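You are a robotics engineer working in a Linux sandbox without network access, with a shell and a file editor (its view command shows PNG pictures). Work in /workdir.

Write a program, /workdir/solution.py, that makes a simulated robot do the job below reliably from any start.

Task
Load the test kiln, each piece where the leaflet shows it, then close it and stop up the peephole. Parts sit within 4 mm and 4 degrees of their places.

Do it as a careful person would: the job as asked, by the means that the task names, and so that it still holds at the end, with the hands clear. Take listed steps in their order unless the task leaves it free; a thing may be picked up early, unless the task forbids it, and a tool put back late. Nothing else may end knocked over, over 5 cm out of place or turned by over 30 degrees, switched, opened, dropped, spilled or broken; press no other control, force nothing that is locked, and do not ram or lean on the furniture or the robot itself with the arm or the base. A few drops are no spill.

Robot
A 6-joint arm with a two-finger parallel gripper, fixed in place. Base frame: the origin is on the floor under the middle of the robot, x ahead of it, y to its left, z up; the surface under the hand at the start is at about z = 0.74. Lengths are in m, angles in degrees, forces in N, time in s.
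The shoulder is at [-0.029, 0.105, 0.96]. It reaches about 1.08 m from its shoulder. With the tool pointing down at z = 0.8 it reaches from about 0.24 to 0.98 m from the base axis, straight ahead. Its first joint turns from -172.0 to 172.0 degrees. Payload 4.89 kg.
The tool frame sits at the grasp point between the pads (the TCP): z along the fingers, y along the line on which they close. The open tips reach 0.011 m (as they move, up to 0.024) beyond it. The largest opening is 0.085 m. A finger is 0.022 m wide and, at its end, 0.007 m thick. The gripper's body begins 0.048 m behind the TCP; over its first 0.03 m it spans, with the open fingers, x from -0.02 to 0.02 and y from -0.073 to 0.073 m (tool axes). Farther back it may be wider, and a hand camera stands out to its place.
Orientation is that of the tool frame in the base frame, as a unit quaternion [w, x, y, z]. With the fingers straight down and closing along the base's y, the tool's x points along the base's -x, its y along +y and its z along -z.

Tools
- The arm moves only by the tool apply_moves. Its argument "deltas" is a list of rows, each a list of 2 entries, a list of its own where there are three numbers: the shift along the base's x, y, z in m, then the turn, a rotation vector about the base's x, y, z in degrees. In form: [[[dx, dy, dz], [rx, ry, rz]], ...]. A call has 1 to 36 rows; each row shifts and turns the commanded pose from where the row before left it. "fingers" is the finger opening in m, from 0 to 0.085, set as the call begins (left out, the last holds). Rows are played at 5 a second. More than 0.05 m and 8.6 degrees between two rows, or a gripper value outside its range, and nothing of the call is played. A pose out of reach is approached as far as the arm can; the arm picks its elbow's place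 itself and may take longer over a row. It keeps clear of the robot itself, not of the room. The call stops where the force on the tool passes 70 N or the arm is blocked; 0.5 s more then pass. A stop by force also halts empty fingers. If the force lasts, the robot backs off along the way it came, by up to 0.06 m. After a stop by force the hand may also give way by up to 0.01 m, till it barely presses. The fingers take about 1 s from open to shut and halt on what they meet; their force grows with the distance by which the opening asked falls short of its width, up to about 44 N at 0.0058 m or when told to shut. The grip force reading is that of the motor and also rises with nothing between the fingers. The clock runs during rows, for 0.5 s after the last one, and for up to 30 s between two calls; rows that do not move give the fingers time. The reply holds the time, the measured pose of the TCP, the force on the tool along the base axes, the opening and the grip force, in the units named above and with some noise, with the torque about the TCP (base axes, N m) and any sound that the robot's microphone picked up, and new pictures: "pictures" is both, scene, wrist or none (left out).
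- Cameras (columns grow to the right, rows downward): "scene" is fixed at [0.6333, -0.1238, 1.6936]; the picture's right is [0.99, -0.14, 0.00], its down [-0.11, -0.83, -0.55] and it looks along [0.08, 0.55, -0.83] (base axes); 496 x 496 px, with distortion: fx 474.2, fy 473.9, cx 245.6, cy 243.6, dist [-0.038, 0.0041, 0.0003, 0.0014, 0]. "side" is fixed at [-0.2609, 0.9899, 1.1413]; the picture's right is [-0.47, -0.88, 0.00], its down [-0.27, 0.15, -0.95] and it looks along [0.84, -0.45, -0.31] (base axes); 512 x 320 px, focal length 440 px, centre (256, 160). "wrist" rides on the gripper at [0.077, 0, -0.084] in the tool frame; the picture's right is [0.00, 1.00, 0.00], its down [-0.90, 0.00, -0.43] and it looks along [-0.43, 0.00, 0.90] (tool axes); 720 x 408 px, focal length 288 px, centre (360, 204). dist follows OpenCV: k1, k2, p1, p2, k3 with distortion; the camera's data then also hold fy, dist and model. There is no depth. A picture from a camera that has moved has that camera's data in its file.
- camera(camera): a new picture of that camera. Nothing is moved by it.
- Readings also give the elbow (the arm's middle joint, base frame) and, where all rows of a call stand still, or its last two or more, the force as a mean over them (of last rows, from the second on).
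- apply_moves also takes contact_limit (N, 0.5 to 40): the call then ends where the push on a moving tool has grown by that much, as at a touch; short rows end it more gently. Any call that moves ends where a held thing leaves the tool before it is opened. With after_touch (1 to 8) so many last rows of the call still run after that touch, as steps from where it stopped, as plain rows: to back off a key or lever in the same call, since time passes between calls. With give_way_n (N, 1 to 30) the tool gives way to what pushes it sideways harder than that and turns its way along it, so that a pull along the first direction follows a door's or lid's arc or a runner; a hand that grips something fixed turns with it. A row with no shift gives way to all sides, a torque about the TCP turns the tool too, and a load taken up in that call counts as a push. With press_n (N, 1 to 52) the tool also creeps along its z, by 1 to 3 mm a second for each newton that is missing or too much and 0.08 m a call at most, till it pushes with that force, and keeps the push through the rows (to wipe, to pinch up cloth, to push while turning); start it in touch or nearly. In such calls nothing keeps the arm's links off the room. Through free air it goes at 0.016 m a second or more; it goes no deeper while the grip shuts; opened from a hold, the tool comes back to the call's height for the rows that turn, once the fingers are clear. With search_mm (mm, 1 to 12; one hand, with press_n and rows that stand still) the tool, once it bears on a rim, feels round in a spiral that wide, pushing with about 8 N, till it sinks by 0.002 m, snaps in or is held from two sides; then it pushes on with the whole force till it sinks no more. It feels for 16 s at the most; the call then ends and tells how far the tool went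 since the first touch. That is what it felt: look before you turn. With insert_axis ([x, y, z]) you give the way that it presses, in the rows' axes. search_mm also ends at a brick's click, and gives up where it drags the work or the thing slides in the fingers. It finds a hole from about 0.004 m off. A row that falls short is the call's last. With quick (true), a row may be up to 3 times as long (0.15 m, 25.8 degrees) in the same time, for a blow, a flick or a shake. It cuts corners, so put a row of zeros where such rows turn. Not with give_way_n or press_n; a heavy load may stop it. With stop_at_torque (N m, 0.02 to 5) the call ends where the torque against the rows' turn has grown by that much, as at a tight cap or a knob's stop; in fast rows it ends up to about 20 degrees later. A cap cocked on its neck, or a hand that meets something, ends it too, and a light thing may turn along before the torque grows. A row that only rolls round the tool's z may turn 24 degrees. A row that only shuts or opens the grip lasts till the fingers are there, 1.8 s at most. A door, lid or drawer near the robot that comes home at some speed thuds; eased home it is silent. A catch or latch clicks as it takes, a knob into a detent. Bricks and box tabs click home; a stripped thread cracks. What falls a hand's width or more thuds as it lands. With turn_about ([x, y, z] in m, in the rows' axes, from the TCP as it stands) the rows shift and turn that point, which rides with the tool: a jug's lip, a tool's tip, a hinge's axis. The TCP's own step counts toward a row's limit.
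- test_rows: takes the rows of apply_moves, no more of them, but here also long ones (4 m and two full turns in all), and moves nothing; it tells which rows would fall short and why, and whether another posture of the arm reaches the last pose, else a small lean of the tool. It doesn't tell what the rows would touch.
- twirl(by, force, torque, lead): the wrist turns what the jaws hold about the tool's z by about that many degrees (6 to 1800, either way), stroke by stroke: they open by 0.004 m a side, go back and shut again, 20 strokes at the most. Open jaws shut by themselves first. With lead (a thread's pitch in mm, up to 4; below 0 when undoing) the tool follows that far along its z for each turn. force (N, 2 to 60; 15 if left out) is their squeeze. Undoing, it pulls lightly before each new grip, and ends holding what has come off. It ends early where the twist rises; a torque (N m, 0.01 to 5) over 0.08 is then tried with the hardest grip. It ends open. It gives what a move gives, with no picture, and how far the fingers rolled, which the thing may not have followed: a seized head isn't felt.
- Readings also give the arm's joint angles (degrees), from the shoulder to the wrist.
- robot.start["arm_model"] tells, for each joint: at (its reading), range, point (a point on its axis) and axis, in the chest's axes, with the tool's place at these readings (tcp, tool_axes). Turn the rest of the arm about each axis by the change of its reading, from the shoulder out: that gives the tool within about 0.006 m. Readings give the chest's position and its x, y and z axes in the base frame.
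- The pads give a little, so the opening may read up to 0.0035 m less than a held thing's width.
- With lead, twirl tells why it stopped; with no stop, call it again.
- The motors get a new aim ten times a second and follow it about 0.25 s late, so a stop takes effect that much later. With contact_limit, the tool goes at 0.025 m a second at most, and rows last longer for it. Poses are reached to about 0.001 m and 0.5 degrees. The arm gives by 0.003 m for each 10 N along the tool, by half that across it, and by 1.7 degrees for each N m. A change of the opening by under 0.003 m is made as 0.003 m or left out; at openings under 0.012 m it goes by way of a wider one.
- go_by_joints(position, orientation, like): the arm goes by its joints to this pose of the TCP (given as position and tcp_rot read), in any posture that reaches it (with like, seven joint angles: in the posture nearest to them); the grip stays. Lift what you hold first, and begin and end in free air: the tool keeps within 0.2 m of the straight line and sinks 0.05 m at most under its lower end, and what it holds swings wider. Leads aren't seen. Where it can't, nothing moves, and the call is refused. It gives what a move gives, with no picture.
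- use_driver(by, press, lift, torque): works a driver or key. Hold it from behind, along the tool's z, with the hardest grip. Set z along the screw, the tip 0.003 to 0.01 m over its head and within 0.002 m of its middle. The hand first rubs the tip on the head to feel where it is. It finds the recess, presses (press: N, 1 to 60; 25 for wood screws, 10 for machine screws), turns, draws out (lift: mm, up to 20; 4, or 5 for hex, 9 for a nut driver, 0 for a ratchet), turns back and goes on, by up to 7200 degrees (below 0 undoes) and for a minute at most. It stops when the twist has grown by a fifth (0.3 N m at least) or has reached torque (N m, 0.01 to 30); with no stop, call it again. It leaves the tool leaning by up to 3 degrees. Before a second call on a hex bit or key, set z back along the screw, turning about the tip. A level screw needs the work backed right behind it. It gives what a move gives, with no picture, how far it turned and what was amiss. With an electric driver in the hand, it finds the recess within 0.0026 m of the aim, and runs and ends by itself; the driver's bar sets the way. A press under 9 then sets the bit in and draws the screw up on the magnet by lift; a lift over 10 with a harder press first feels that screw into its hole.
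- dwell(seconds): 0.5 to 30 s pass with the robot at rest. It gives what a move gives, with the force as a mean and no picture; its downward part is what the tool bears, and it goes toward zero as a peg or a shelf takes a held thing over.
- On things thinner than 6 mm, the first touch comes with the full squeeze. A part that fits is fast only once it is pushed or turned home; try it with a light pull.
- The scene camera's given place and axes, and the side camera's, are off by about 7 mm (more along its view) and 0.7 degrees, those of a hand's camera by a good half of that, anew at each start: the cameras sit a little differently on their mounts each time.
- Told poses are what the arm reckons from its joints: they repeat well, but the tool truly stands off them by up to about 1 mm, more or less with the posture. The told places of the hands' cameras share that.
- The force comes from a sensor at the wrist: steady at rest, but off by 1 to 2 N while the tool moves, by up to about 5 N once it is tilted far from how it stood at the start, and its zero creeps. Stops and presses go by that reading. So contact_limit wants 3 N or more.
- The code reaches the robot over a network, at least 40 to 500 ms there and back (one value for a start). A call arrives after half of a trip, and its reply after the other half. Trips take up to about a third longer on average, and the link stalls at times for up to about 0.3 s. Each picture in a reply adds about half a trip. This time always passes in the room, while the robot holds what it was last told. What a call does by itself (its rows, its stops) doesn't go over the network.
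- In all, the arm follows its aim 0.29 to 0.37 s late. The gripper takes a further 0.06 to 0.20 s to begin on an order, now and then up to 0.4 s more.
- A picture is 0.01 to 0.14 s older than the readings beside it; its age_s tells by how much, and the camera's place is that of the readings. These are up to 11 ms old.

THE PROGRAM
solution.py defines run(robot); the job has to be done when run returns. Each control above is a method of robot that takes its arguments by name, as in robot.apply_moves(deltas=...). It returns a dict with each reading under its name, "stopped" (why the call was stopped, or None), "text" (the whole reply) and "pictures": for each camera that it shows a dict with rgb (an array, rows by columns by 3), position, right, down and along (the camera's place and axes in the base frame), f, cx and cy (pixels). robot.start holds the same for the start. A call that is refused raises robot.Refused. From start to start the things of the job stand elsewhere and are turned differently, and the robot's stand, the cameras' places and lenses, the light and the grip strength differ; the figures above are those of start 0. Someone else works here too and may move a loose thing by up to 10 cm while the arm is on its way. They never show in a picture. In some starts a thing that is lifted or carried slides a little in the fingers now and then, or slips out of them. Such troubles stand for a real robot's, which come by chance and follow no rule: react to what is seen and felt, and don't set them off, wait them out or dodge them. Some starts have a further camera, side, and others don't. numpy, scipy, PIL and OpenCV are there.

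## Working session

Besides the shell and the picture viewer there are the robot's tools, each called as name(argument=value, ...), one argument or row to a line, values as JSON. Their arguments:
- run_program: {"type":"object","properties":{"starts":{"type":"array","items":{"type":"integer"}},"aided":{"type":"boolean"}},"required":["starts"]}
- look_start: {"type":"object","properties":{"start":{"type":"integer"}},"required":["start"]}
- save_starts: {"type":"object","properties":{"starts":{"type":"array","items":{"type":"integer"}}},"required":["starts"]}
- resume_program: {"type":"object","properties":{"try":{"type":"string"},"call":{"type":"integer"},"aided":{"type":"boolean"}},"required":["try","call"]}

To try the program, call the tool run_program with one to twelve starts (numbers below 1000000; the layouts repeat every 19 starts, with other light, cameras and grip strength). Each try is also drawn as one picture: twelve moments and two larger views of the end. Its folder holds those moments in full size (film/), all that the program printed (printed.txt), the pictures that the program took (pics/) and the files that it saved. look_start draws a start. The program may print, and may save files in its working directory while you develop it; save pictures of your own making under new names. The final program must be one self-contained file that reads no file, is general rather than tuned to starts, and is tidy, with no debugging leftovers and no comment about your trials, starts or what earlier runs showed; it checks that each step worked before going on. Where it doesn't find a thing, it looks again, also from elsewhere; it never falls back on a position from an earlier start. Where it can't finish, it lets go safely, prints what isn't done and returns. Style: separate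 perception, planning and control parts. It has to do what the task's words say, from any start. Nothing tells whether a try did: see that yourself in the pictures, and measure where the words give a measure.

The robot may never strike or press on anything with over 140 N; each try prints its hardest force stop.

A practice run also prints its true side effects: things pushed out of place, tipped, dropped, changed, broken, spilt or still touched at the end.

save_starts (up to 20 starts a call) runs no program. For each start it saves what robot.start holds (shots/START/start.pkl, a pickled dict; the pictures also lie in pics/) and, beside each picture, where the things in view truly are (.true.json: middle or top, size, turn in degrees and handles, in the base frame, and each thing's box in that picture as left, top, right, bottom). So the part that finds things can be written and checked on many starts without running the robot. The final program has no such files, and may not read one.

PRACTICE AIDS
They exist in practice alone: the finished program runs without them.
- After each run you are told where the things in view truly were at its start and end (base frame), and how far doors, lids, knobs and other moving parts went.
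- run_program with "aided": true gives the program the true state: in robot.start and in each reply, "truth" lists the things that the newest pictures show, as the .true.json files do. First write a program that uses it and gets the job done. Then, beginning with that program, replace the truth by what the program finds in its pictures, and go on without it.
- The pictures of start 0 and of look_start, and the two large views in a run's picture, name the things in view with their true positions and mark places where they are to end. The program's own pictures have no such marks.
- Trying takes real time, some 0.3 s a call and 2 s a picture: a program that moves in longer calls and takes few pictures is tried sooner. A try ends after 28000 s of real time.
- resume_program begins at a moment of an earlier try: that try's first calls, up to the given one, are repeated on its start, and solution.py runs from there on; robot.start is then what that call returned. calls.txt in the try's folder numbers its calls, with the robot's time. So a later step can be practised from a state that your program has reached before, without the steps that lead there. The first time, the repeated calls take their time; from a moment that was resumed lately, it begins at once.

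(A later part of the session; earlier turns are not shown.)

run_program(
  starts=[309,310,311,312,313,314,315,316,317,318,319,320],
)

```text
start 309: the program ran to its end; ended at 750 s after 298 calls; force stops 0; side effects: none; picture: runs/049_start309/film.png
truly, at the start (base frame, m): kiln prop middle [0.243, 0.676, 0.759], turned 39.0 degrees; kiln shelf middle [0.308, 0.642, 0.744], turned -41.0 degrees; kiln prop middle [0.139, 0.771, 0.759], turned -77.0 degrees; kiln shelf middle [0.364, 0.571, 0.744], turned -48.0 degrees; pink unfired dish middle [0.912, 0.181, 0.751], turned -148.0 degrees; yellow unfired dish middle [0.737, 0.485, 0.751], turned 144.0 degrees; blue unfired cup middle [0.785, 0.098, 0.759], turned 142.0 degrees; green unfired vase middle [0.458, 0.461, 0.761], turned 72.0 degrees; purple unfired bowl middle [0.71, 0.262, 0.754], turned -26.0 degrees; witness cone pack middle [0.612, 0.334, 0.758], turned -113.0 degrees; kiln wall section middle [0.378, 0.923, 0.795], turned 72.0 degrees; kiln lid middle [0.846, 0.361, 0.766], turned -35.0 degrees; peephole bung middle [0.529, 0.368, 0.752], turned 43.0 degrees
truly, at the end (base frame, m): kiln prop middle [0.608, 0.595, 0.802], turned -45.0 degrees; kiln shelf middle [0.598, 0.534, 0.825], turned -45.0 degrees; kiln prop middle [0.537, 0.524, 0.802], turned 135.0 degrees; kiln shelf middle [0.547, 0.583, 0.825], turned -45.0 degrees; pink unfired dish middle [0.552, 0.581, 0.794], turned -60.0 degrees; yellow unfired dish middle [0.595, 0.537, 0.794], turned 136.0 degrees; blue unfired cup middle [0.572, 0.606, 0.849], turned 107.0 degrees; green unfired vase middle [0.621, 0.557, 0.851], turned 58.0 degrees; purple unfired bowl middle [0.524, 0.56, 0.844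], turned 1.0 degrees; witness cone pack middle [0.574, 0.51, 0.848], turned -45.0 degrees; kiln wall section middle [0.573, 0.559, 0.83], turned -45.0 degrees; kiln lid middle [0.572, 0.559, 0.904], turned -45.0 degrees; peephole bung middle [0.53, 0.466, 0.848], turned -45.0 degrees; test kiln leaflet middle [0.737, 0.747, 0.873], turned -37.0 degrees
prop: a move was stopped in row 6: the held thing left the tool
The kiln is loaded and closed, and the peephole is stopped.

start 310: the program ran to its end; ended at 722 s after 276 calls; force stops 0; side effects: none; picture: runs/049_start310/film.png
truly, at the start (base frame, m): kiln prop middle [0.191, 0.754, 0.759], turned -40.0 degrees; kiln shelf middle [0.329, 0.698, 0.744], turned -52.0 degrees; kiln prop middle [0.242, 0.815, 0.759], turned 147.0 degrees; kiln shelf middle [0.403, 0.554, 0.744], turned 63.0 degrees; pink unfired dish middle [0.519, 0.465, 0.751], turned 103.0 degrees; yellow unfired dish middle [0.603, 0.38, 0.751], turned 51.0 degrees; blue unfired cup middle [0.734, 0.395, 0.759], turned 0.0 degrees; green unfired vase middle [0.712, 0.709, 0.761], turned 57.0 degrees; purple unfired bowl middle [0.785, 0.241, 0.754], turned -158.0 degrees; witness cone pack middle [0.783, 0.473, 0.758], turned -168.0 degrees; kiln wall section middle [0.451, 0.854, 0.795], turned -39.0 degrees; kiln lid middle [0.948, 0.325, 0.766], turned 45.0 degrees; peephole bung middle [0.644, 0.441, 0.752], turned -45.0 degrees
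truly, at the end (base frame, m): kiln prop middle [0.572, 0.559, 0.802], turned 135.0 degrees; kiln shelf middle [0.633, 0.57, 0.825], turned -45.0 degrees; kiln prop middle [0.644, 0.63, 0.802], turned -45.0 degrees; kiln shelf middle [0.583, 0.619, 0.825], turned 135.0 degrees; pink unfired dish middle [0.586, 0.616, 0.794], turned 111.0 degrees; yellow unfired dish middle [0.63, 0.572, 0.794], turned -30.0 degrees; blue unfired cup middle [0.606, 0.642, 0.849], turned -47.0 degrees; green unfired vase middle [0.657, 0.593, 0.851], turned 88.0 degrees; purple unfired bowl middle [0.56, 0.596, 0.844], turned -122.0 degrees; witness cone pack middle [0.608, 0.545, 0.848], turned 135.0 degrees; kiln wall section middle [0.609, 0.595, 0.83], turned -45.0 degrees; kiln lid middle [0.607, 0.594, 0.904], turned 45.0 degrees; peephole bung middle [0.565, 0.501, 0.848], turned -45.0 degrees; test kiln leaflet middle [0.829, 0.83, 0.873], turned -37.0 degrees
The kiln is loaded and closed, and the peephole is stopped.

start 311: the program ran to its end; ended at 837 s after 301 calls; force stops 0; side effects: none; picture: runs/049_start311/film.png
truly, at the start (base frame, m): kiln prop middle [0.119, 0.641, 0.759], turned -42.0 degrees; kiln shelf middle [0.2, 0.689, 0.744], turned 59.0 degrees; kiln prop middle [0.092, 0.822, 0.759], turned -13.0 degrees; kiln shelf middle [0.306, 0.614, 0.744], turned -57.0 degrees; pink unfired dish middle [0.5, 0.274, 0.751], turned -69.0 degrees; yellow unfired dish middle [0.372, 0.391, 0.751], turned 7.0 degrees; blue unfired cup middle [0.633, 0.17, 0.759], turned 170.0 degrees; green unfired vase middle [0.667, 0.539, 0.761], turned 152.0 degrees; purple unfired bowl middle [0.3, 0.464, 0.754], turned -114.0 degrees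; witness cone pack middle [0.66, 0.094, 0.758], turned 13.0 degrees; kiln wall section middle [0.309, 0.904, 0.795], turned 145.0 degrees; kiln lid middle [0.733, 0.346, 0.766], turned -60.0 degrees; peephole bung middle [0.85, 0.209, 0.752], turned -83.0 degrees
truly, at the end (base frame, m): kiln prop middle [0.503, 0.559, 0.802], turned 135.0 degrees; kiln shelf middle [0.491, 0.498, 0.825], turned -45.0 degrees; kiln prop middle [0.431, 0.488, 0.802], turned 135.0 degrees; kiln shelf middle [0.441, 0.548, 0.825], turned -45.0 degrees; pink unfired dish middle [0.445, 0.545, 0.794], turned -16.0 degrees; yellow unfired dish middle [0.489, 0.501, 0.794], turned -51.0 degrees; blue unfired cup middle [0.464, 0.571, 0.849], turned 174.0 degrees; green unfired vase middle [0.514, 0.522, 0.851], turned 149.0 degrees; purple unfired bowl middle [0.418, 0.525, 0.844], turned -80.0 degrees; witness cone pack middle [0.468, 0.474, 0.848], turned 135.0 degrees; kiln wall section middle [0.467, 0.523, 0.83], turned -45.0 degrees; kiln lid middle [0.467, 0.523, 0.904], turned -45.0 degrees; peephole bung middle [0.425, 0.43, 0.848], turned -45.0 degrees; test kiln leaflet middle [0.691, 0.743, 0.873], turned -39.0 degrees
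yellow dish: the fingers did not shut on the piece
The kiln is loaded and closed, and the peephole is stopped.

start 312: the program ran to its end; ended at 789 s after 291 calls; force stops 0; side effects: none; picture: runs/049_start312/film.png
truly, at the start (base frame, m): kiln prop middle [0.254, 0.719, 0.759], turned -20.0 degrees; kiln shelf middle [0.385, 0.689, 0.744], turned -41.0 degrees; kiln prop middle [0.299, 0.835, 0.759], turned -50.0 degrees; kiln shelf middle [0.442, 0.622, 0.744], turned -48.0 degrees; pink unfired dish middle [0.502, 0.465, 0.751], turned 115.0 degrees; yellow unfired dish middle [0.957, 0.128, 0.751], turned -14.0 degrees; blue unfired cup middle [0.726, 0.383, 0.759], turned -87.0 degrees; green unfired vase middle [0.747, 0.227, 0.761], turned 20.0 degrees; purple unfired bowl middle [0.853, 0.517, 0.754], turned -84.0 degrees; witness cone pack middle [0.836, 0.201, 0.758], turned 109.0 degrees; kiln wall section middle [0.466, 0.948, 0.795], turned -160.0 degrees; kiln lid middle [0.936, 0.349, 0.766], turned -54.0 degrees; peephole bung middle [0.694, 0.309, 0.752], turned -106.0 degrees
truly, at the end (base frame, m): kiln prop middle [0.679, 0.595, 0.802], turned -45.0 degrees; kiln shelf middle [0.668, 0.533, 0.825], turned -45.0 degrees; kiln prop middle [0.608, 0.523, 0.802], turned 135.0 degrees; kiln shelf middle [0.618, 0.583, 0.825], turned -45.0 degrees; pink unfired dish middle [0.622, 0.58, 0.794], turned 103.0 degrees; yellow unfired dish middle [0.666, 0.537, 0.794], turned -14.0 degrees; blue unfired cup middle [0.642, 0.607, 0.849], turned -147.0 degrees; green unfired vase middle [0.691, 0.557, 0.851], turned 66.0 degrees; purple unfired bowl middle [0.596, 0.56, 0.844], turned -95.0 degrees; witness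 cone pack middle [0.645, 0.511, 0.848], turned 135.0 degrees; kiln wall section middle [0.643, 0.559, 0.83], turned -44.0 degrees; kiln lid middle [0.643, 0.559, 0.904], turned -44.0 degrees; peephole bung middle [0.601, 0.465, 0.848], turned -44.0 degrees; test kiln leaflet middle [0.882, 0.776, 0.873], turned -56.0 degrees
The kiln is loaded and closed, and the peephole is stopped.

start 313: the program ran to its end; ended at 891 s after 346 calls; force stops 0; side effects: none; picture: runs/049_start313/film.png
truly, at the start (base frame, m): kiln prop middle [0.424, 0.741, 0.759], turned -60.0 degrees; kiln shelf middle [0.335, 0.682, 0.744], turned 130.0 degrees; kiln prop middle [0.248, 0.754, 0.759], turned -67.0 degrees; kiln shelf middle [0.524, 0.448, 0.744], turned 35.0 degrees; pink unfired dish middle [0.607, 0.371, 0.751], turned 152.0 degrees; yellow unfired dish middle [0.714, 0.309, 0.751], turned 79.0 degrees; blue unfired cup middle [0.775, 0.165, 0.759], turned -88.0 degrees; green unfired vase middle [0.698, 0.428, 0.761], turned -43.0 degrees; purple unfired bowl middle [0.788, 0.624, 0.754], turned -122.0 degrees; witness cone pack middle [0.763, 0.514, 0.758], turned -143.0 degrees; kiln wall section middle [0.492, 0.932, 0.795], turned 56.0 degrees; kiln lid middle [0.892, 0.378, 0.766], turned 150.0 degrees; peephole bung middle [0.732, 0.218, 0.752], turned 99.0 degrees
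truly, at the end (base frame, m): kiln prop middle [0.644, 0.629, 0.802], turned 135.0 degrees; kiln shelf middle [0.632, 0.569, 0.825], turned 135.0 degrees; kiln prop middle [0.572, 0.559, 0.802], turned 135.0 degrees; kiln shelf middle [0.583, 0.618, 0.825], turned 135.0 degrees; pink unfired dish middle [0.586, 0.616, 0.794], turned -135.0 degrees; yellow unfired dish middle [0.63, 0.572, 0.794], turned 3.0 degrees; blue unfired cup middle [0.606, 0.642, 0.849], turned -62.0 degrees; green unfired vase middle [0.656, 0.592, 0.851], turned -20.0 degrees; purple unfired bowl middle [0.561, 0.596, 0.844], turned -177.0 degrees; witness cone pack middle [0.61, 0.546, 0.848], turned 135.0 degrees; kiln wall section middle [0.608, 0.595, 0.83], turned -45.0 degrees; kiln lid middle [0.608, 0.594, 0.904], turned 135.0 degrees; peephole bung middle [0.564, 0.502, 0.848], turned -45.0 degrees; test kiln leaflet middle [0.849, 0.8, 0.873], turned -42.0 degrees
shelf: the fingers did not shut on the piece
last check: something in the kiln is out of place
The kiln is loaded and closed, and the peephole is stopped.

start 314: the program ran to its end; ended at 712 s after 294 calls; force stops 0; side effects: none; picture: runs/049_start314/film.png
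truly, at the start (base frame, m): kiln prop middle [0.112, 0.723, 0.759], turned 120.0 degrees; kiln shelf middle [0.253, 0.609, 0.744], turned -28.0 degrees; kiln prop middle [0.181, 0.763, 0.759], turned -39.0 degrees; kiln shelf middle [0.342, 0.55, 0.744], turned 118.0 degrees; pink unfired dish middle [0.476, 0.362, 0.751], turned -5.0 degrees; yellow unfired dish middle [0.701, 0.173, 0.751], turned -59.0 degrees; blue unfired cup middle [0.726, 0.46, 0.759], turned -80.0 degrees; green unfired vase middle [0.426, 0.434, 0.761], turned 103.0 degrees; purple unfired bowl middle [0.566, 0.281, 0.754], turned 98.0 degrees; witness cone pack middle [0.64, 0.233, 0.758], turned 65.0 degrees; kiln wall section middle [0.316, 0.865, 0.795], turned 156.0 degrees; kiln lid middle [0.825, 0.331, 0.766], turned 127.0 degrees; peephole bung middle [0.761, 0.076, 0.752], turned 145.0 degrees
truly, at the end (base frame, m): kiln prop middle [0.502, 0.488, 0.802], turned -45.0 degrees; kiln shelf middle [0.562, 0.499, 0.825], turned -45.0 degrees; kiln prop middle [0.573, 0.559, 0.802], turned -45.0 degrees; kiln shelf middle [0.512, 0.548, 0.825], turned 135.0 degrees; pink unfired dish middle [0.515, 0.545, 0.794], turned -38.0 degrees; yellow unfired dish middle [0.56, 0.501, 0.794], turned -77.0 degrees; blue unfired cup middle [0.536, 0.572, 0.849], turned -130.0 degrees; green unfired vase middle [0.586, 0.523, 0.851], turned 95.0 degrees; purple unfired bowl middle [0.489, 0.525, 0.844], turned 109.0 degrees; witness cone pack middle [0.539, 0.475, 0.848], turned 135.0 degrees; kiln wall section middle [0.537, 0.524, 0.83], turned -44.0 degrees; kiln lid middle [0.537, 0.524, 0.904], turned 135.0 degrees; peephole bung middle [0.495, 0.429, 0.848], turned -44.0 degrees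; test kiln leaflet middle [0.723, 0.717, 0.873], turned -45.0 degrees
lid: the fingers did not shut on the piece
The kiln is loaded and closed, and the peephole is stopped.

start 315: the program ran to its end; ended at 906 s after 327 calls; force stops 0; side effects: none; picture: runs/049_start315/film.png
truly, at the start (base frame, m): kiln prop middle [0.784, 0.004, 0.759], turned 29.0 degrees; kiln shelf middle [0.615, -0.212, 0.744], turned -125.0 degrees; kiln prop middle [0.696, -0.261, 0.759], turned -136.0 degrees; kiln shelf middle [0.462, -0.307, 0.744], turned -54.0 degrees; pink unfired dish middle [0.345, -0.399, 0.751], turned 60.0 degrees; yellow unfired dish middle [0.114, -0.702, 0.751], turned -37.0 degrees; blue unfired cup middle [0.325, -0.493, 0.759], turned 54.0 degrees; green unfired vase middle [0.244, -0.5, 0.761], turned 133.0 degrees; purple unfired bowl middle [0.608, -0.607, 0.754], turned -46.0 degrees; witness cone pack middle [0.259, -0.835, 0.758], turned -67.0 degrees; kiln wall section middle [0.862, -0.311, 0.795], turned 40.0 degrees; kiln lid middle [0.352, -0.712, 0.766], turned -138.0 degrees; peephole bung middle [0.188, -0.615, 0.752], turned -21.0 degrees
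truly, at the end (base frame, m): kiln prop middle [0.488, -0.431, 0.802], turned -135.0 degrees; kiln shelf middle [0.498, -0.491, 0.825], turned -135.0 degrees; kiln prop middle [0.559, -0.503, 0.802], turned -135.0 degrees; kiln shelf middle [0.548, -0.441, 0.825], turned 45.0 degrees; pink unfired dish middle [0.545, -0.444, 0.794], turned 73.0 degrees; yellow unfired dish middle [0.501, -0.488, 0.794], turned -23.0 degrees; blue unfired cup middle [0.572, -0.465, 0.849], turned 49.0 degrees; green unfired vase middle [0.522, -0.514, 0.851], turned -136.0 degrees; purple unfired bowl middle [0.524, -0.418, 0.844], turned 34.0 degrees; witness cone pack middle [0.475, -0.467, 0.848], turned 45.0 degrees; kiln wall section middle [0.523, -0.468, 0.83], turned -135.0 degrees; kiln lid middle [0.523, -0.467, 0.904], turned -135.0 degrees; peephole bung middle [0.43, -0.425, 0.848], turned -135.0 degrees; test kiln leaflet middle [0.734, -0.712, 0.873], turned -127.0 degrees
shelf: a move was stopped in row 12: the held thing left the tool
green vase: a move was stopped in row 6: the held thing left the tool
The kiln is loaded and closed, and the peephole is stopped.

start 316: the program ran to its end; ended at 824 s after 303 calls; force stops 0; side effects: none; picture: runs/049_start316/film.png
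truly, at the start (base frame, m): kiln prop middle [0.122, 0.667, 0.759], turned 129.0 degrees; kiln shelf middle [0.31, 0.575, 0.744], turned -47.0 degrees; kiln prop middle [0.234, 0.712, 0.759], turned -94.0 degrees; kiln shelf middle [0.401, 0.457, 0.744], turned -150.0 degrees; pink unfired dish middle [0.555, 0.302, 0.751], turned 148.0 degrees; yellow unfired dish middle [0.834, 0.021, 0.751], turned 27.0 degrees; blue unfired cup middle [0.59, 0.227, 0.759], turned 54.0 degrees; green unfired vase middle [0.46, 0.541, 0.761], turned -173.0 degrees; purple unfired bowl middle [0.815, 0.452, 0.754], turned -156.0 degrees; witness cone pack middle [0.907, 0.078, 0.758], turned -90.0 degrees; kiln wall section middle [0.431, 0.753, 0.795], turned -45.0 degrees; kiln lid middle [0.861, 0.241, 0.766], turned -36.0 degrees; peephole bung middle [0.718, 0.117, 0.752], turned -176.0 degrees
truly, at the end (base frame, m): kiln prop middle [0.572, 0.417, 0.802], turned -45.0 degrees; kiln shelf middle [0.633, 0.427, 0.825], turned -45.0 degrees; kiln prop middle [0.644, 0.489, 0.802], turned 135.0 degrees; kiln shelf middle [0.583, 0.477, 0.825], turned 135.0 degrees; pink unfired dish middle [0.585, 0.474, 0.794], turned 112.0 degrees; yellow unfired dish middle [0.63, 0.431, 0.794], turned -16.0 degrees; blue unfired cup middle [0.606, 0.501, 0.849], turned -11.0 degrees; green unfired vase middle [0.656, 0.451, 0.851], turned -128.0 degrees; purple unfired bowl middle [0.561, 0.453, 0.844], turned 159.0 degrees; witness cone pack middle [0.61, 0.404, 0.848], turned -45.0 degrees; kiln wall section middle [0.609, 0.453, 0.83], turned -45.0 degrees; kiln lid middle [0.608, 0.452, 0.904], turned -45.0 degrees; peephole bung middle [0.566, 0.359, 0.848], turned -45.0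 degrees; test kiln leaflet middle [0.822, 0.673, 0.873], turned -47.0 degrees
yellow dish: the fingers did not shut on the piece
The kiln is loaded and closed, and the peephole is stopped.

start 317: the program ran to its end; ended at 701 s after 277 calls; force stops 0; side effects: none; picture: runs/049_start317/film.png
truly, at the start (base frame, m): kiln prop middle [0.262, 0.613, 0.759], turned -44.0 degrees; kiln shelf middle [0.379, 0.572, 0.744], turned -42.0 degrees; kiln prop middle [0.274, 0.723, 0.759], turned 118.0 degrees; kiln shelf middle [0.435, 0.504, 0.744], turned -37.0 degrees; pink unfired dish middle [0.599, 0.286, 0.751], turned -35.0 degrees; yellow unfired dish middle [0.689, 0.26, 0.751], turned 28.0 degrees; blue unfired cup middle [0.549, 0.339, 0.759], turned 169.0 degrees; green unfired vase middle [0.794, 0.512, 0.761], turned -16.0 degrees; purple unfired bowl middle [0.748, 0.337, 0.754], turned 37.0 degrees; witness cone pack middle [0.747, 0.188, 0.758], turned -121.0 degrees; kiln wall section middle [0.479, 0.761, 0.795], turned -49.0 degrees; kiln lid middle [0.931, 0.283, 0.766], turned 143.0 degrees; peephole bung middle [0.841, 0.159, 0.752], turned -104.0 degrees
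truly, at the end (base frame, m): kiln prop middle [0.679, 0.523, 0.802], turned 135.0 degrees; kiln shelf middle [0.668, 0.463, 0.825], turned -45.0 degrees; kiln prop middle [0.608, 0.452, 0.802], turned -45.0 degrees; kiln shelf middle [0.618, 0.513, 0.825], turned -45.0 degrees; pink unfired dish middle [0.622, 0.51, 0.794], turned 16.0 degrees; yellow unfired dish middle [0.666, 0.466, 0.794], turned -10.0 degrees; blue unfired cup middle [0.642, 0.536, 0.849], turned 96.0 degrees; green unfired vase middle [0.692, 0.486, 0.851], turned -29.0 degrees; purple unfired bowl middle [0.596, 0.49, 0.844], turned 104.0 degrees; witness cone pack middle [0.644, 0.439, 0.848], turned -45.0 degrees; kiln wall section middle [0.644, 0.489, 0.83], turned -45.0 degrees; kiln lid middle [0.643, 0.488, 0.904], turned 135.0 degrees; peephole bung middle [0.601, 0.395, 0.848], turned -45.0 degrees; test kiln leaflet middle [0.827, 0.746, 0.873], turned -43.0 degrees
The kiln is loaded and closed, and the peephole is stopped.

start 318: the program ran to its end; ended at 680 s after 278 calls; force stops 0; side effects: none; picture: runs/049_start318/film.png
truly, at the start (base frame, m): kiln prop middle [0.214, 0.639, 0.759], turned -47.0 degrees; kiln shelf middle [0.271, 0.543, 0.744], turned -42.0 degrees; kiln prop middle [0.078, 0.72, 0.759], turned 33.0 degrees; kiln shelf middle [0.392, 0.556, 0.744], turned -40.0 degrees; pink unfired dish middle [0.496, 0.259, 0.751], turned 152.0 degrees; yellow unfired dish middle [0.745, 0.053, 0.751], turned -155.0 degrees; blue unfired cup middle [0.875, 0.022, 0.759], turned -141.0 degrees; green unfired vase middle [0.751, 0.386, 0.761], turned -108.0 degrees; purple unfired bowl middle [0.642, 0.274, 0.754], turned 26.0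 degrees; witness cone pack middle [0.689, 0.543, 0.758], turned 118.0 degrees; kiln wall section middle [0.333, 0.822, 0.795], turned -22.0 degrees; kiln lid middle [0.821, 0.245, 0.766], turned -46.0 degrees; peephole bung middle [0.653, 0.142, 0.752], turned 127.0 degrees
truly, at the end (base frame, m): kiln prop middle [0.573, 0.489, 0.802], turned 135.0 degrees; kiln shelf middle [0.561, 0.427, 0.825], turned -45.0 degrees; kiln prop middle [0.501, 0.418, 0.802], turned -45.0 degrees; kiln shelf middle [0.512, 0.477, 0.825], turned -45.0 degrees; pink unfired dish middle [0.515, 0.474, 0.794], turned 141.0 degrees; yellow unfired dish middle [0.559, 0.43, 0.794], turned 161.0 degrees; blue unfired cup middle [0.535, 0.501, 0.849], turned -115.0 degrees; green unfired vase middle [0.585, 0.451, 0.851], turned -45.0 degrees; purple unfired bowl middle [0.489, 0.454, 0.844], turned 114.0 degrees; witness cone pack middle [0.538, 0.404, 0.848], turned 135.0 degrees; kiln wall section middle [0.537, 0.454, 0.83], turned -45.0 degrees; kiln lid middle [0.537, 0.454, 0.904], turned -45.0 degrees; peephole bung middle [0.494, 0.36, 0.848], turned -45.0 degrees; test kiln leaflet middle [0.769, 0.685, 0.873], turned -48.0 degrees
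The kiln is loaded and closed, and the peephole is stopped.

start 319: the program ran to its end; ended at 654 s after 275 calls; force stops 0; side effects: none; picture: runs/049_start319/film.png
truly, at the start (base frame, m): kiln prop middle [0.292, 0.666, 0.759], turned -53.0 degrees; kiln shelf middle [0.416, 0.625, 0.744], turned -44.0 degrees; kiln prop middle [0.376, 0.88, 0.759], turned -104.0 degrees; kiln shelf middle [0.472, 0.565, 0.744], turned -55.0 degrees; pink unfired dish middle [0.512, 0.46, 0.751], turned -16.0 degrees; yellow unfired dish middle [0.612, 0.335, 0.751], turned 79.0 degrees; blue unfired cup middle [0.717, 0.359, 0.759], turned -156.0 degrees; green unfired vase middle [0.784, 0.252, 0.761], turned -155.0 degrees; purple unfired bowl middle [0.888, 0.404, 0.754], turned -45.0 degrees; witness cone pack middle [0.775, 0.166, 0.758], turned 159.0 degrees; kiln wall section middle [0.539, 0.784, 0.795], turned -46.0 degrees; kiln lid middle [0.995, 0.236, 0.766], turned -127.0 degrees; peephole bung middle [0.906, 0.09, 0.752], turned -75.0 degrees
truly, at the end (base frame, m): kiln prop middle [0.715, 0.559, 0.802], turned 135.0 degrees; kiln shelf middle [0.702, 0.498, 0.825], turned -45.0 degrees; kiln prop middle [0.643, 0.488, 0.802], turned 135.0 degrees; kiln shelf middle [0.655, 0.548, 0.825], turned -45.0 degrees; pink unfired dish middle [0.657, 0.545, 0.794], turned -34.0 degrees; yellow unfired dish middle [0.702, 0.501, 0.794], turned 18.0 degrees; blue unfired cup middle [0.678, 0.571, 0.849], turned -165.0 degrees; green unfired vase middle [0.728, 0.522, 0.851], turned -141.0 degrees; purple unfired bowl middle [0.631, 0.525, 0.844], turned -38.0 degrees; witness cone pack middle [0.681, 0.475, 0.848], turned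 135.0 degrees; kiln wall section middle [0.679, 0.524, 0.83], turned -45.0 degrees; kiln lid middle [0.679, 0.525, 0.904], turned -135.0 degrees; peephole bung middle [0.636, 0.431, 0.848], turned -45.0 degrees; test kiln leaflet middle [0.911, 0.755, 0.873], turned -48.0 degrees
The kiln is loaded and closed, and the peephole is stopped.

start 320: the program ran to its end; ended at 820 s after 299 calls; force stops 0; side effects: none; picture: runs/049_start320/film.png
truly, at the start (base frame, m): kiln prop middle [0.394, 0.773, 0.759], turned -43.0 degrees; kiln shelf middle [0.451, 0.6, 0.744], turned -39.0 degrees; kiln prop middle [0.348, 0.681, 0.759], turned -30.0 degrees; kiln shelf middle [0.649, 0.657, 0.744], turned 102.0 degrees; pink unfired dish middle [0.769, 0.316, 0.751], turned -94.0 degrees; yellow unfired dish middle [0.597, 0.372, 0.751], turned 80.0 degrees; blue unfired cup middle [0.887, 0.101, 0.759], turned 90.0 degrees; green unfired vase middle [0.711, 0.239, 0.761], turned 180.0 degrees; purple unfired bowl middle [0.501, 0.544, 0.754], turned 147.0 degrees; witness cone pack middle [1.028, 0.134, 0.758], turned -121.0 degrees; kiln wall section middle [0.553, 0.873, 0.795], turned -32.0 degrees; kiln lid middle [0.982, 0.293, 0.766], turned 135.0 degrees; peephole bung middle [0.914, 0.162, 0.752], turned 63.0 degrees
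truly, at the end (base frame, m): kiln prop middle [0.679, 0.452, 0.802], turned 135.0 degrees; kiln shelf middle [0.739, 0.463, 0.825], turned -45.0 degrees; kiln prop middle [0.75, 0.524, 0.802], turned -45.0 degrees; kiln shelf middle [0.69, 0.512, 0.825], turned 135.0 degrees; pink unfired dish middle [0.693, 0.51, 0.794], turned -61.0 degrees; yellow unfired dish middle [0.737, 0.467, 0.794], turned 3.0 degrees; blue unfired cup middle [0.712, 0.537, 0.849], turned 4.0 degrees; green unfired vase middle [0.762, 0.487, 0.851], turned 166.0 degrees; purple unfired bowl middle [0.667, 0.49, 0.844], turned 99.0 degrees; witness cone pack middle [0.716, 0.44, 0.848], turned -45.0 degrees; kiln wall section middle [0.714, 0.489, 0.83], turned -45.0 degrees; kiln lid middle [0.713, 0.488, 0.904], turned 135.0 degrees; peephole bung middle [0.67, 0.395, 0.848], turned -45.0 degrees; test kiln leaflet middle [0.925, 0.663, 0.873], turned -49.0 degrees
bung: the fingers did not shut on the piece
The kiln is loaded and closed, and the peephole is stopped.
```

```bash
cd /workdir && cmp solution.py dev/final_049.py && echo same && ls runs | tail -15 && wc -l solution.py && cat runs/049_start315/printed.txt
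```

```text
same
047_start306
048_start307
048_start308
049_start309
049_start310
049_start311
049_start312
049_start313
049_start314
049_start315
049_start316
049_start317
049_start318
049_start319
049_start320
2021 solution.py
shelf: a move was stopped in row 12: the held thing left the tool
green vase: a move was stopped in row 6: the held thing left the tool
The kiln is loaded and closed, and the peephole is stopped.
```

View /workdir/runs/049_start315/film.png

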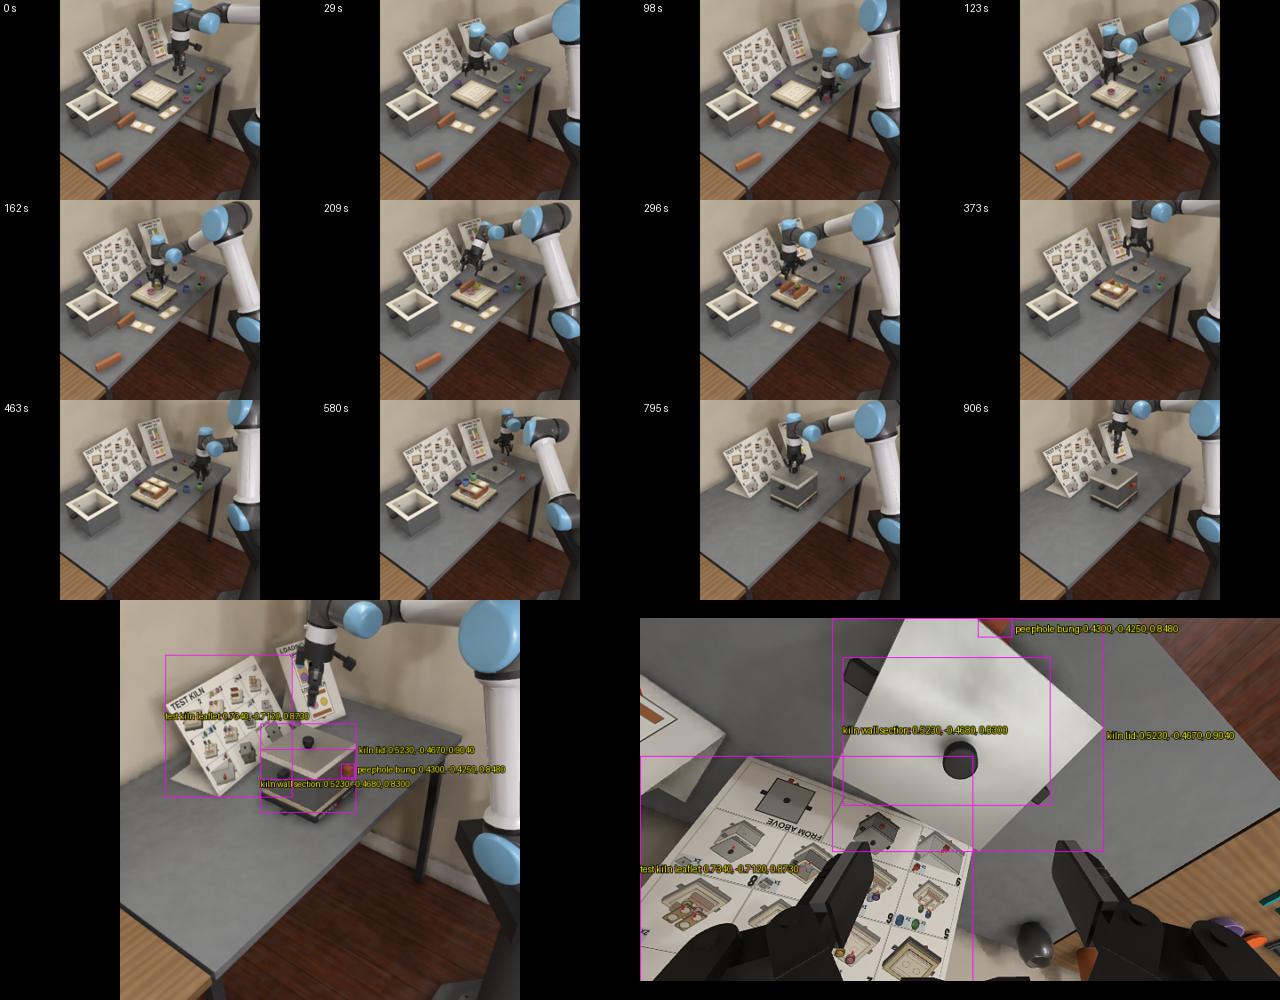

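```bash
cd /workdir && cat dev/pics.py && ls runs/049_start315/pics | grep -c png && ls runs/049_start315/pics | grep png | tail -40 | tr '\n' ' '; echo; for s in 309 310 311 312 313 314 315 316 317 318 319 320; do echo "== $s"; cat runs/049_start$s/printed.txt; done
```

```text
import cv2,glob,numpy as np,sys
num=lambda f:int(f.split('/')[-1].split('_')[0])
fs=sorted(glob.glob(glob.glob(f'/workdir/runs/*{sys.argv[1]}')[0]+'/pics/*_wrist.png'),key=num)
fs=[f for f in fs if num(f)>=int(sys.argv[2])][:int(sys.argv[3])]
ims=[]
for f in fs:
    im=cv2.resize(cv2.imread(f),None,fx=.65,fy=.65,interpolation=cv2.INTER_AREA);cv2.putText(im,str(num(f)),(5,18),0,.6,(0,255,255),2);ims.append(im)
while len(ims)%3: ims.append(ims[0]*0)
cv2.imwrite('/workdir/view/a.png',np.vstack([np.hstack(ims[i:i+3]) for i in range(0,len(ims),3)]))
98
211_wrist.png 213_wrist.png 216_wrist.png 221_wrist.png 224_wrist.png 232_wrist.png 234_wrist.png 239_wrist.png 243_wrist.png 250_wrist.png 252_wrist.png 258_wrist.png 261_wrist.png 269_wrist.png 271_wrist.png 276_wrist.png 279_wrist.png 287_wrist.png 289_wrist.png 291_wrist.png 293_wrist.png 296_wrist.png 298_wrist.png 303_wrist.png 306_wrist.png 316_wrist.png 319_wrist.png 321_wrist.png 323_wrist.png 328_wrist.png 331_wrist.png 339_wrist.png 342_wrist.png 347_wrist.png 351_wrist.png 367_wrist.png 369_wrist.png 371_wrist.png 373_wrist.png 375_wrist.png 
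== 309
prop: a move was stopped in row 6: the held thing left the tool
The kiln is loaded and closed, and the peephole is stopped.
== 310
The kiln is loaded and closed, and the peephole is stopped.
== 311
yellow dish: the fingers did not shut on the piece
The kiln is loaded and closed, and the peephole is stopped.
== 312
The kiln is loaded and closed, and the peephole is stopped.
== 313
shelf: the fingers did not shut on the piece
last check: something in the kiln is out of place
The kiln is loaded and closed, and the peephole is stopped.
== 314
lid: the fingers did not shut on the piece
The kiln is loaded and closed, and the peephole is stopped.
== 315
shelf: a move was stopped in row 12: the held thing left the tool
green vase: a move was stopped in row 6: the held thing left the tool
The kiln is loaded and closed, and the peephole is stopped.
== 316
yellow dish: the fingers did not shut on the piece
The kiln is loaded and closed, and the peephole is stopped.
== 317
The kiln is loaded and closed, and the peephole is stopped.
== 318
The kiln is loaded and closed, and the peephole is stopped.
== 319
The kiln is loaded and closed, and the peephole is stopped.
== 320
bung: the fingers did not shut on the piece
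The kiln is loaded and closed, and the peephole is stopped.
```

```bash
cd /workdir && python dev/pics.py 049_start315 250 12 && cp view/a.png view/a315.png; grep -n -i "did not shut" solution.py
```

```text
1919:            raise Trouble("the fingers met something" if met else "the fingers did not shut on the piece")
```

View /workdir/view/a315.png

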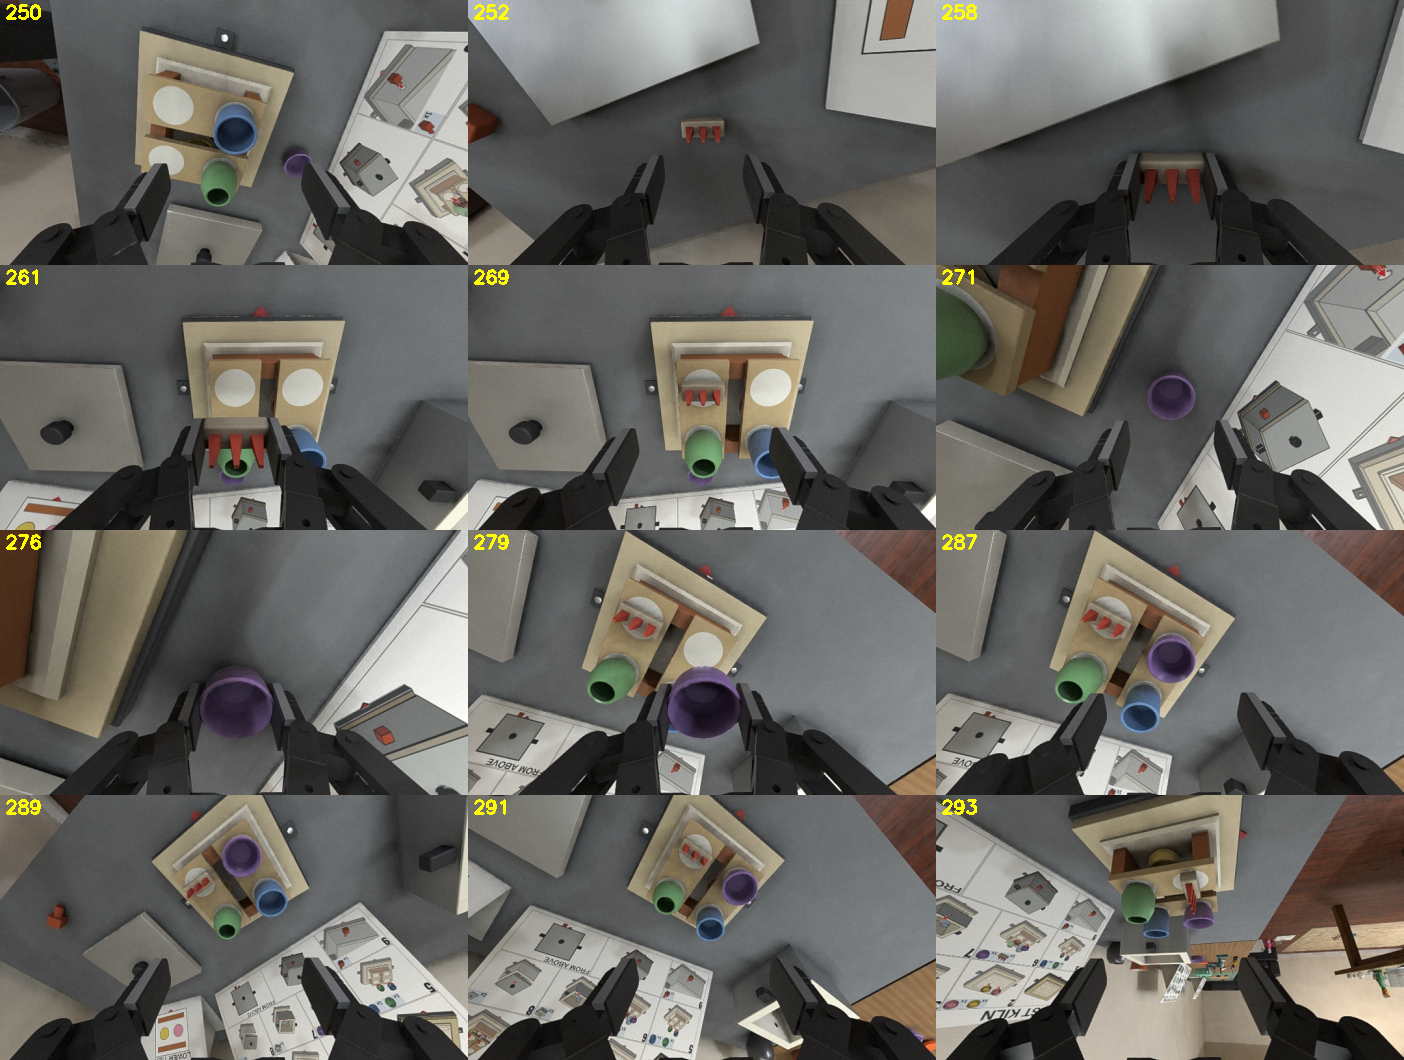

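```bash
cd /workdir && sed -n 1880,2021p solution.py; head -30 runs/049_start311/calls.txt; ls runs/049_start311
```

```text
        if not haul:
            self.scene.replace(piece, None)
            raise Trouble("no grip serves")
        hook, pull = haul
        back = shift(-HOVER * hook[:3, 2])
        self.go(back @ hook, 0)
        if self.arm.feel(hook, 6) < 2.5 * MM:
            self.arm.feel(shift(pull) @ hook, 15)
        drawn = piece.moved(shift(0.75 * (self.arm.pose - hook)[:3, 3] * (1, 1, 0)))
        self.arm.follow([back @ self.arm.aim])
        self.scene.replace(piece, drawn)
        if not self.scene.sight(drawn, self.near_views(drawn)):
            raise Trouble("it is not where it was drawn to")

    def pick(self, move):
        """Take a piece up; False if it isn't quite where it was believed, so that a new plan is due.

        A piece that looks wrong in the fingers is let go and measured again.
        """
        piece, width, step = move.piece, move.grip.width, self.scene.next_step()
        way = self.planner.without(piece).way_out(piece)
        out, hover = shift(way), shift(unit(way) * min(length(way), HOVER))
        self.go(out @ move.pick, width + PICK_ROOM)
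        if length(way) > HOVER:
            self.arm.follow([hover @ move.pick])
        seen = self.scene.sight(piece, [self.arm.look()])
        if not seen or (offset(seen, piece.pose) > (5 * MM, 4)).any() or self.scene.next_step() is not step:
            self.arm.follow([out @ move.pick])
            if seen:
                return False
            raise Trouble(f"the {piece.shape.name} is not where it was")
        tool = aligned(seen, piece.pose).pose @ inverse(piece.pose) @ move.pick
        self.arm.follow([hover @ tool])
        met = self.arm.feel(tool, 6) > 2.5 * MM
        if not met:
            self.arm.set_fingers(width - self.SQUEEZE)
        if met or abs(self.arm.opening - width + MM) > 4.5 * MM:
            self.scene.replace(seen, None)
            self.let_go(width + PICK_ROOM, out @ tool)
            raise Trouble("the fingers met something" if met else "the fingers did not shut on the piece")
        hold = Hold(Thing(piece.shape, inverse(move.grip.tool)), width)
        if hold.watch(self.arm.look(), self.scene.without(seen).things) < LIKELY and self.heeds("grip"):
            self.let_go(width + PICK_ROOM, out @ tool)
            return False
        self.scene.pieces.remove(seen)
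        self.hold = hold
        self.arm.follow([out @ tool])
        return True

    def put(self, target):
        """Set the held piece down at a pose, let go once it is borne there, and see how it sits."""
        piece, width = Thing(self.hold.thing.shape, target), self.hold.width
        step = next((step for step in STEPS if self.scene.fills(piece, step)), None)
        way, engagement = self.planner.way_out(piece), step.engagement if step else 0.0
        out, sideways = shift(way), way[2] == 0
        self.go(out @ target @ inverse(self.hold.thing.pose), width)
        for attempt in range(3):
            self.check_hold(step)
            tool = target @ inverse(self.hold.thing.pose)
            self.arm.follow([out @ tool])
            short = self.arm.feel(tool, 8 if engagement else 5, 8 * MM, engagement)
            if sideways and attempt > 0 and short > 3.5 * MM:
                self.arm.feel_round(-way)
                short = (self.arm.pose - tool)[:3, 3] @ unit(way)
            if short < (3.5 * MM if sideways or attempt == 0 else 0.01):
                break
            self.arm.follow([shift(way - short * unit(way)) @ self.arm.aim])
            if short > 0.015 and not sideways:
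                self.planner.shunned.append(tool)
                raise Trouble("something is in the piece's way")
        else:
            raise Trouble("the piece does not go home")
        if sideways:
            self.arm.ease(tool, apply(target, PEG_MIDDLE))
        self.hold = None
        self.scene.pieces.append(piece)
        self.let_go(width + PLACE_ROOM, shift(way - short * unit(way)) @ self.arm.aim)
        if sideways:
            self.square(piece, tool, width, way)
        elif not self.scene.sight(piece, [self.arm.look()]):
            raise Trouble(f"the {piece.shape.name} is not as it was put")

    def check_hold(self, step):
        """Measure the piece in the fingers; on its way to a step's place, also look over the kiln's load."""
        view = self.arm.look()
        score = self.hold.watch(view, self.scene.things)
        if not self.is_holding():
            raise Trouble("the piece has slipped out")
        if step and score < LIKELY and self.heeds("hold"):
            raise Trouble("the piece sits badly in the fingers")
        load = filter(None, map(self.scene.placed, STEPS if step else ()))
        held = self.hold.thing.moved(view.tool)
        if any(self.scene.doubts(piece, [view], True, held) for piece in load) and self.heeds("load"):
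            raise Trouble("something in the kiln seems to have moved")

    def let_go(self, opening, retreat):
        """Open the fingers a little, and wide once the hand has drawn back."""
        self.arm.set_fingers(opening)
        self.arm.follow([retreat])
        self.arm.set_fingers(WIDEST_OPENING)

    def square(self, bung, tool, width, way):
        """The bung can roll about its peg as it is let go; if it has, grip it again where it sits."""
        target = bung.pose
        for _ in range(self.MOST_ATTEMPTS):
            views = self.near_views(bung)
            bung = self.scene.sight(bung, views)
            if not bung:
                raise Trouble("the bung is not as it was put")
            others = self.scene.without(bung).things
            seated = refine(bung, views, others, IN_PEEPHOLE, target @ shift(PEG_MIDDLE))
            aside = (apply(inverse(target) @ seated.pose, PEG_MIDDLE) - PEG_MIDDLE)[0]
            if abs(turn_between(target, seated.pose) @ target[:3, 1]) < 1.3:
                return
            again = shift(aside * target[:3, 0]) @ tool
            self.go(shift(way) @ again, width + PICK_ROOM)
            if self.arm.feel(again, 6) < 2.5 * MM:
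                self.arm.set_fingers(width - self.SQUEEZE)
                self.arm.ease(again, apply(target, PEG_MIDDLE))
            self.let_go(width + PLACE_ROOM, shift(way) @ self.arm.aim)

    def set_aside(self):
        """Put the held piece on a free place on the table."""
        grip = Grip(inverse(self.hold.thing.pose), self.hold.width, 0)
        move = self.planner.aside(self.hold.thing.moved(self.arm.pose), [(0, grip, self.arm.pose)])
        if not move:
            raise Trouble("there is no place to put it down")
        self.put(move.target)


def run(robot):
    loader = Loader(robot)
    try:
        loader.work()
        print("The kiln is loaded and closed, and the peephole is stopped.")
    except Trouble as trouble:
        steps = loader.scene.open_steps() if loader.scene else STEPS
        print(f"Given up ({trouble}). Not in place: {', '.join(step.shape.name for step in steps)}.")
        try:
            loader.withdraw()
        except Trouble as further:
            print(f"The hand could not be taken clear: {further}")
1 3.9 s apply_moves
2 5.0 s apply_moves
3 12.1 s apply_moves
4 13.3 s apply_moves
5 16.8 s apply_moves
6 18.0 s apply_moves
7 23.2 s apply_moves
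8 24.4 s apply_moves
9 27.9 s apply_moves
10 29.1 s apply_moves
11 36.2 s apply_moves
12 37.4 s apply_moves
13 40.1 s apply_moves
14 41.3 s apply_moves
15 44.9 s apply_moves
16 46.0 s apply_moves
17 49.6 s apply_moves
18 50.7 s apply_moves
19 53.3 s apply_moves
20 54.5 s apply_moves
21 57.6 s apply_moves
22 58.8 s apply_moves
23 91.4 s apply_moves
24 92.6 s apply_moves
25 94.2 s apply_moves
26 98.0 s apply_moves
27 99.8 s apply_moves
28 101.9 s apply_moves
29 103.1 s apply_moves
30 105.5 s apply_moves
calls.txt
film
film.png
pics
printed.txt
solution.py
```

```bash
cd /workdir && python dev/pics.py 049_start311 22 15 && cp view/a.png view/a311.png; python dev/pics.py 049_start316 22 15 && cp view/a.png view/a316.png; for s in 313 314 320; do ls runs/049_start$s/pics | grep wrist.png | sed 's/_wrist.png//' | tr '\n' ' '; echo; done
```

```text
000 002 005 007 010 013 016 018 021 023 026 029 032 038 042 052 055 061 065 073 076 082 086 094 097 102 106 114 117 119 122 127 131 139 141 151 153 155 158 160 166 169 177 179 185 188 196 198 203 207 214 217 222 225 233 235 240 244 251 253 256 259 261 263 265 271 274 283 285 287 289 295 298 305 308 313 316 326 344 346 348 350 353 355 357 360 362 364 366 368 370 372 374 379 383 390 392 394 
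000 002 006 008 011 014 018 020 023 025 028 030 033 039 043 053 056 062 066 074 077 083 086 095 097 103 107 115 117 119 122 128 131 139 141 147 150 158 161 166 169 177 179 185 188 196 198 204 207 215 217 222 226 233 235 237 240 242 244 250 253 263 265 267 270 279 281 284 286 288 293 296 304 306 311 315 330 332 334 336 338 
000 002 006 008 012 014 018 020 023 026 028 031 034 040 045 054 057 063 067 075 078 084 087 096 098 104 108 116 118 120 123 129 132 140 142 148 152 159 162 167 171 179 181 186 190 197 200 205 209 216 218 224 227 235 237 239 241 243 246 251 254 266 269 271 273 278 282 289 291 301 303 305 307 310 315 318 334 336 338 341 344 346 
```

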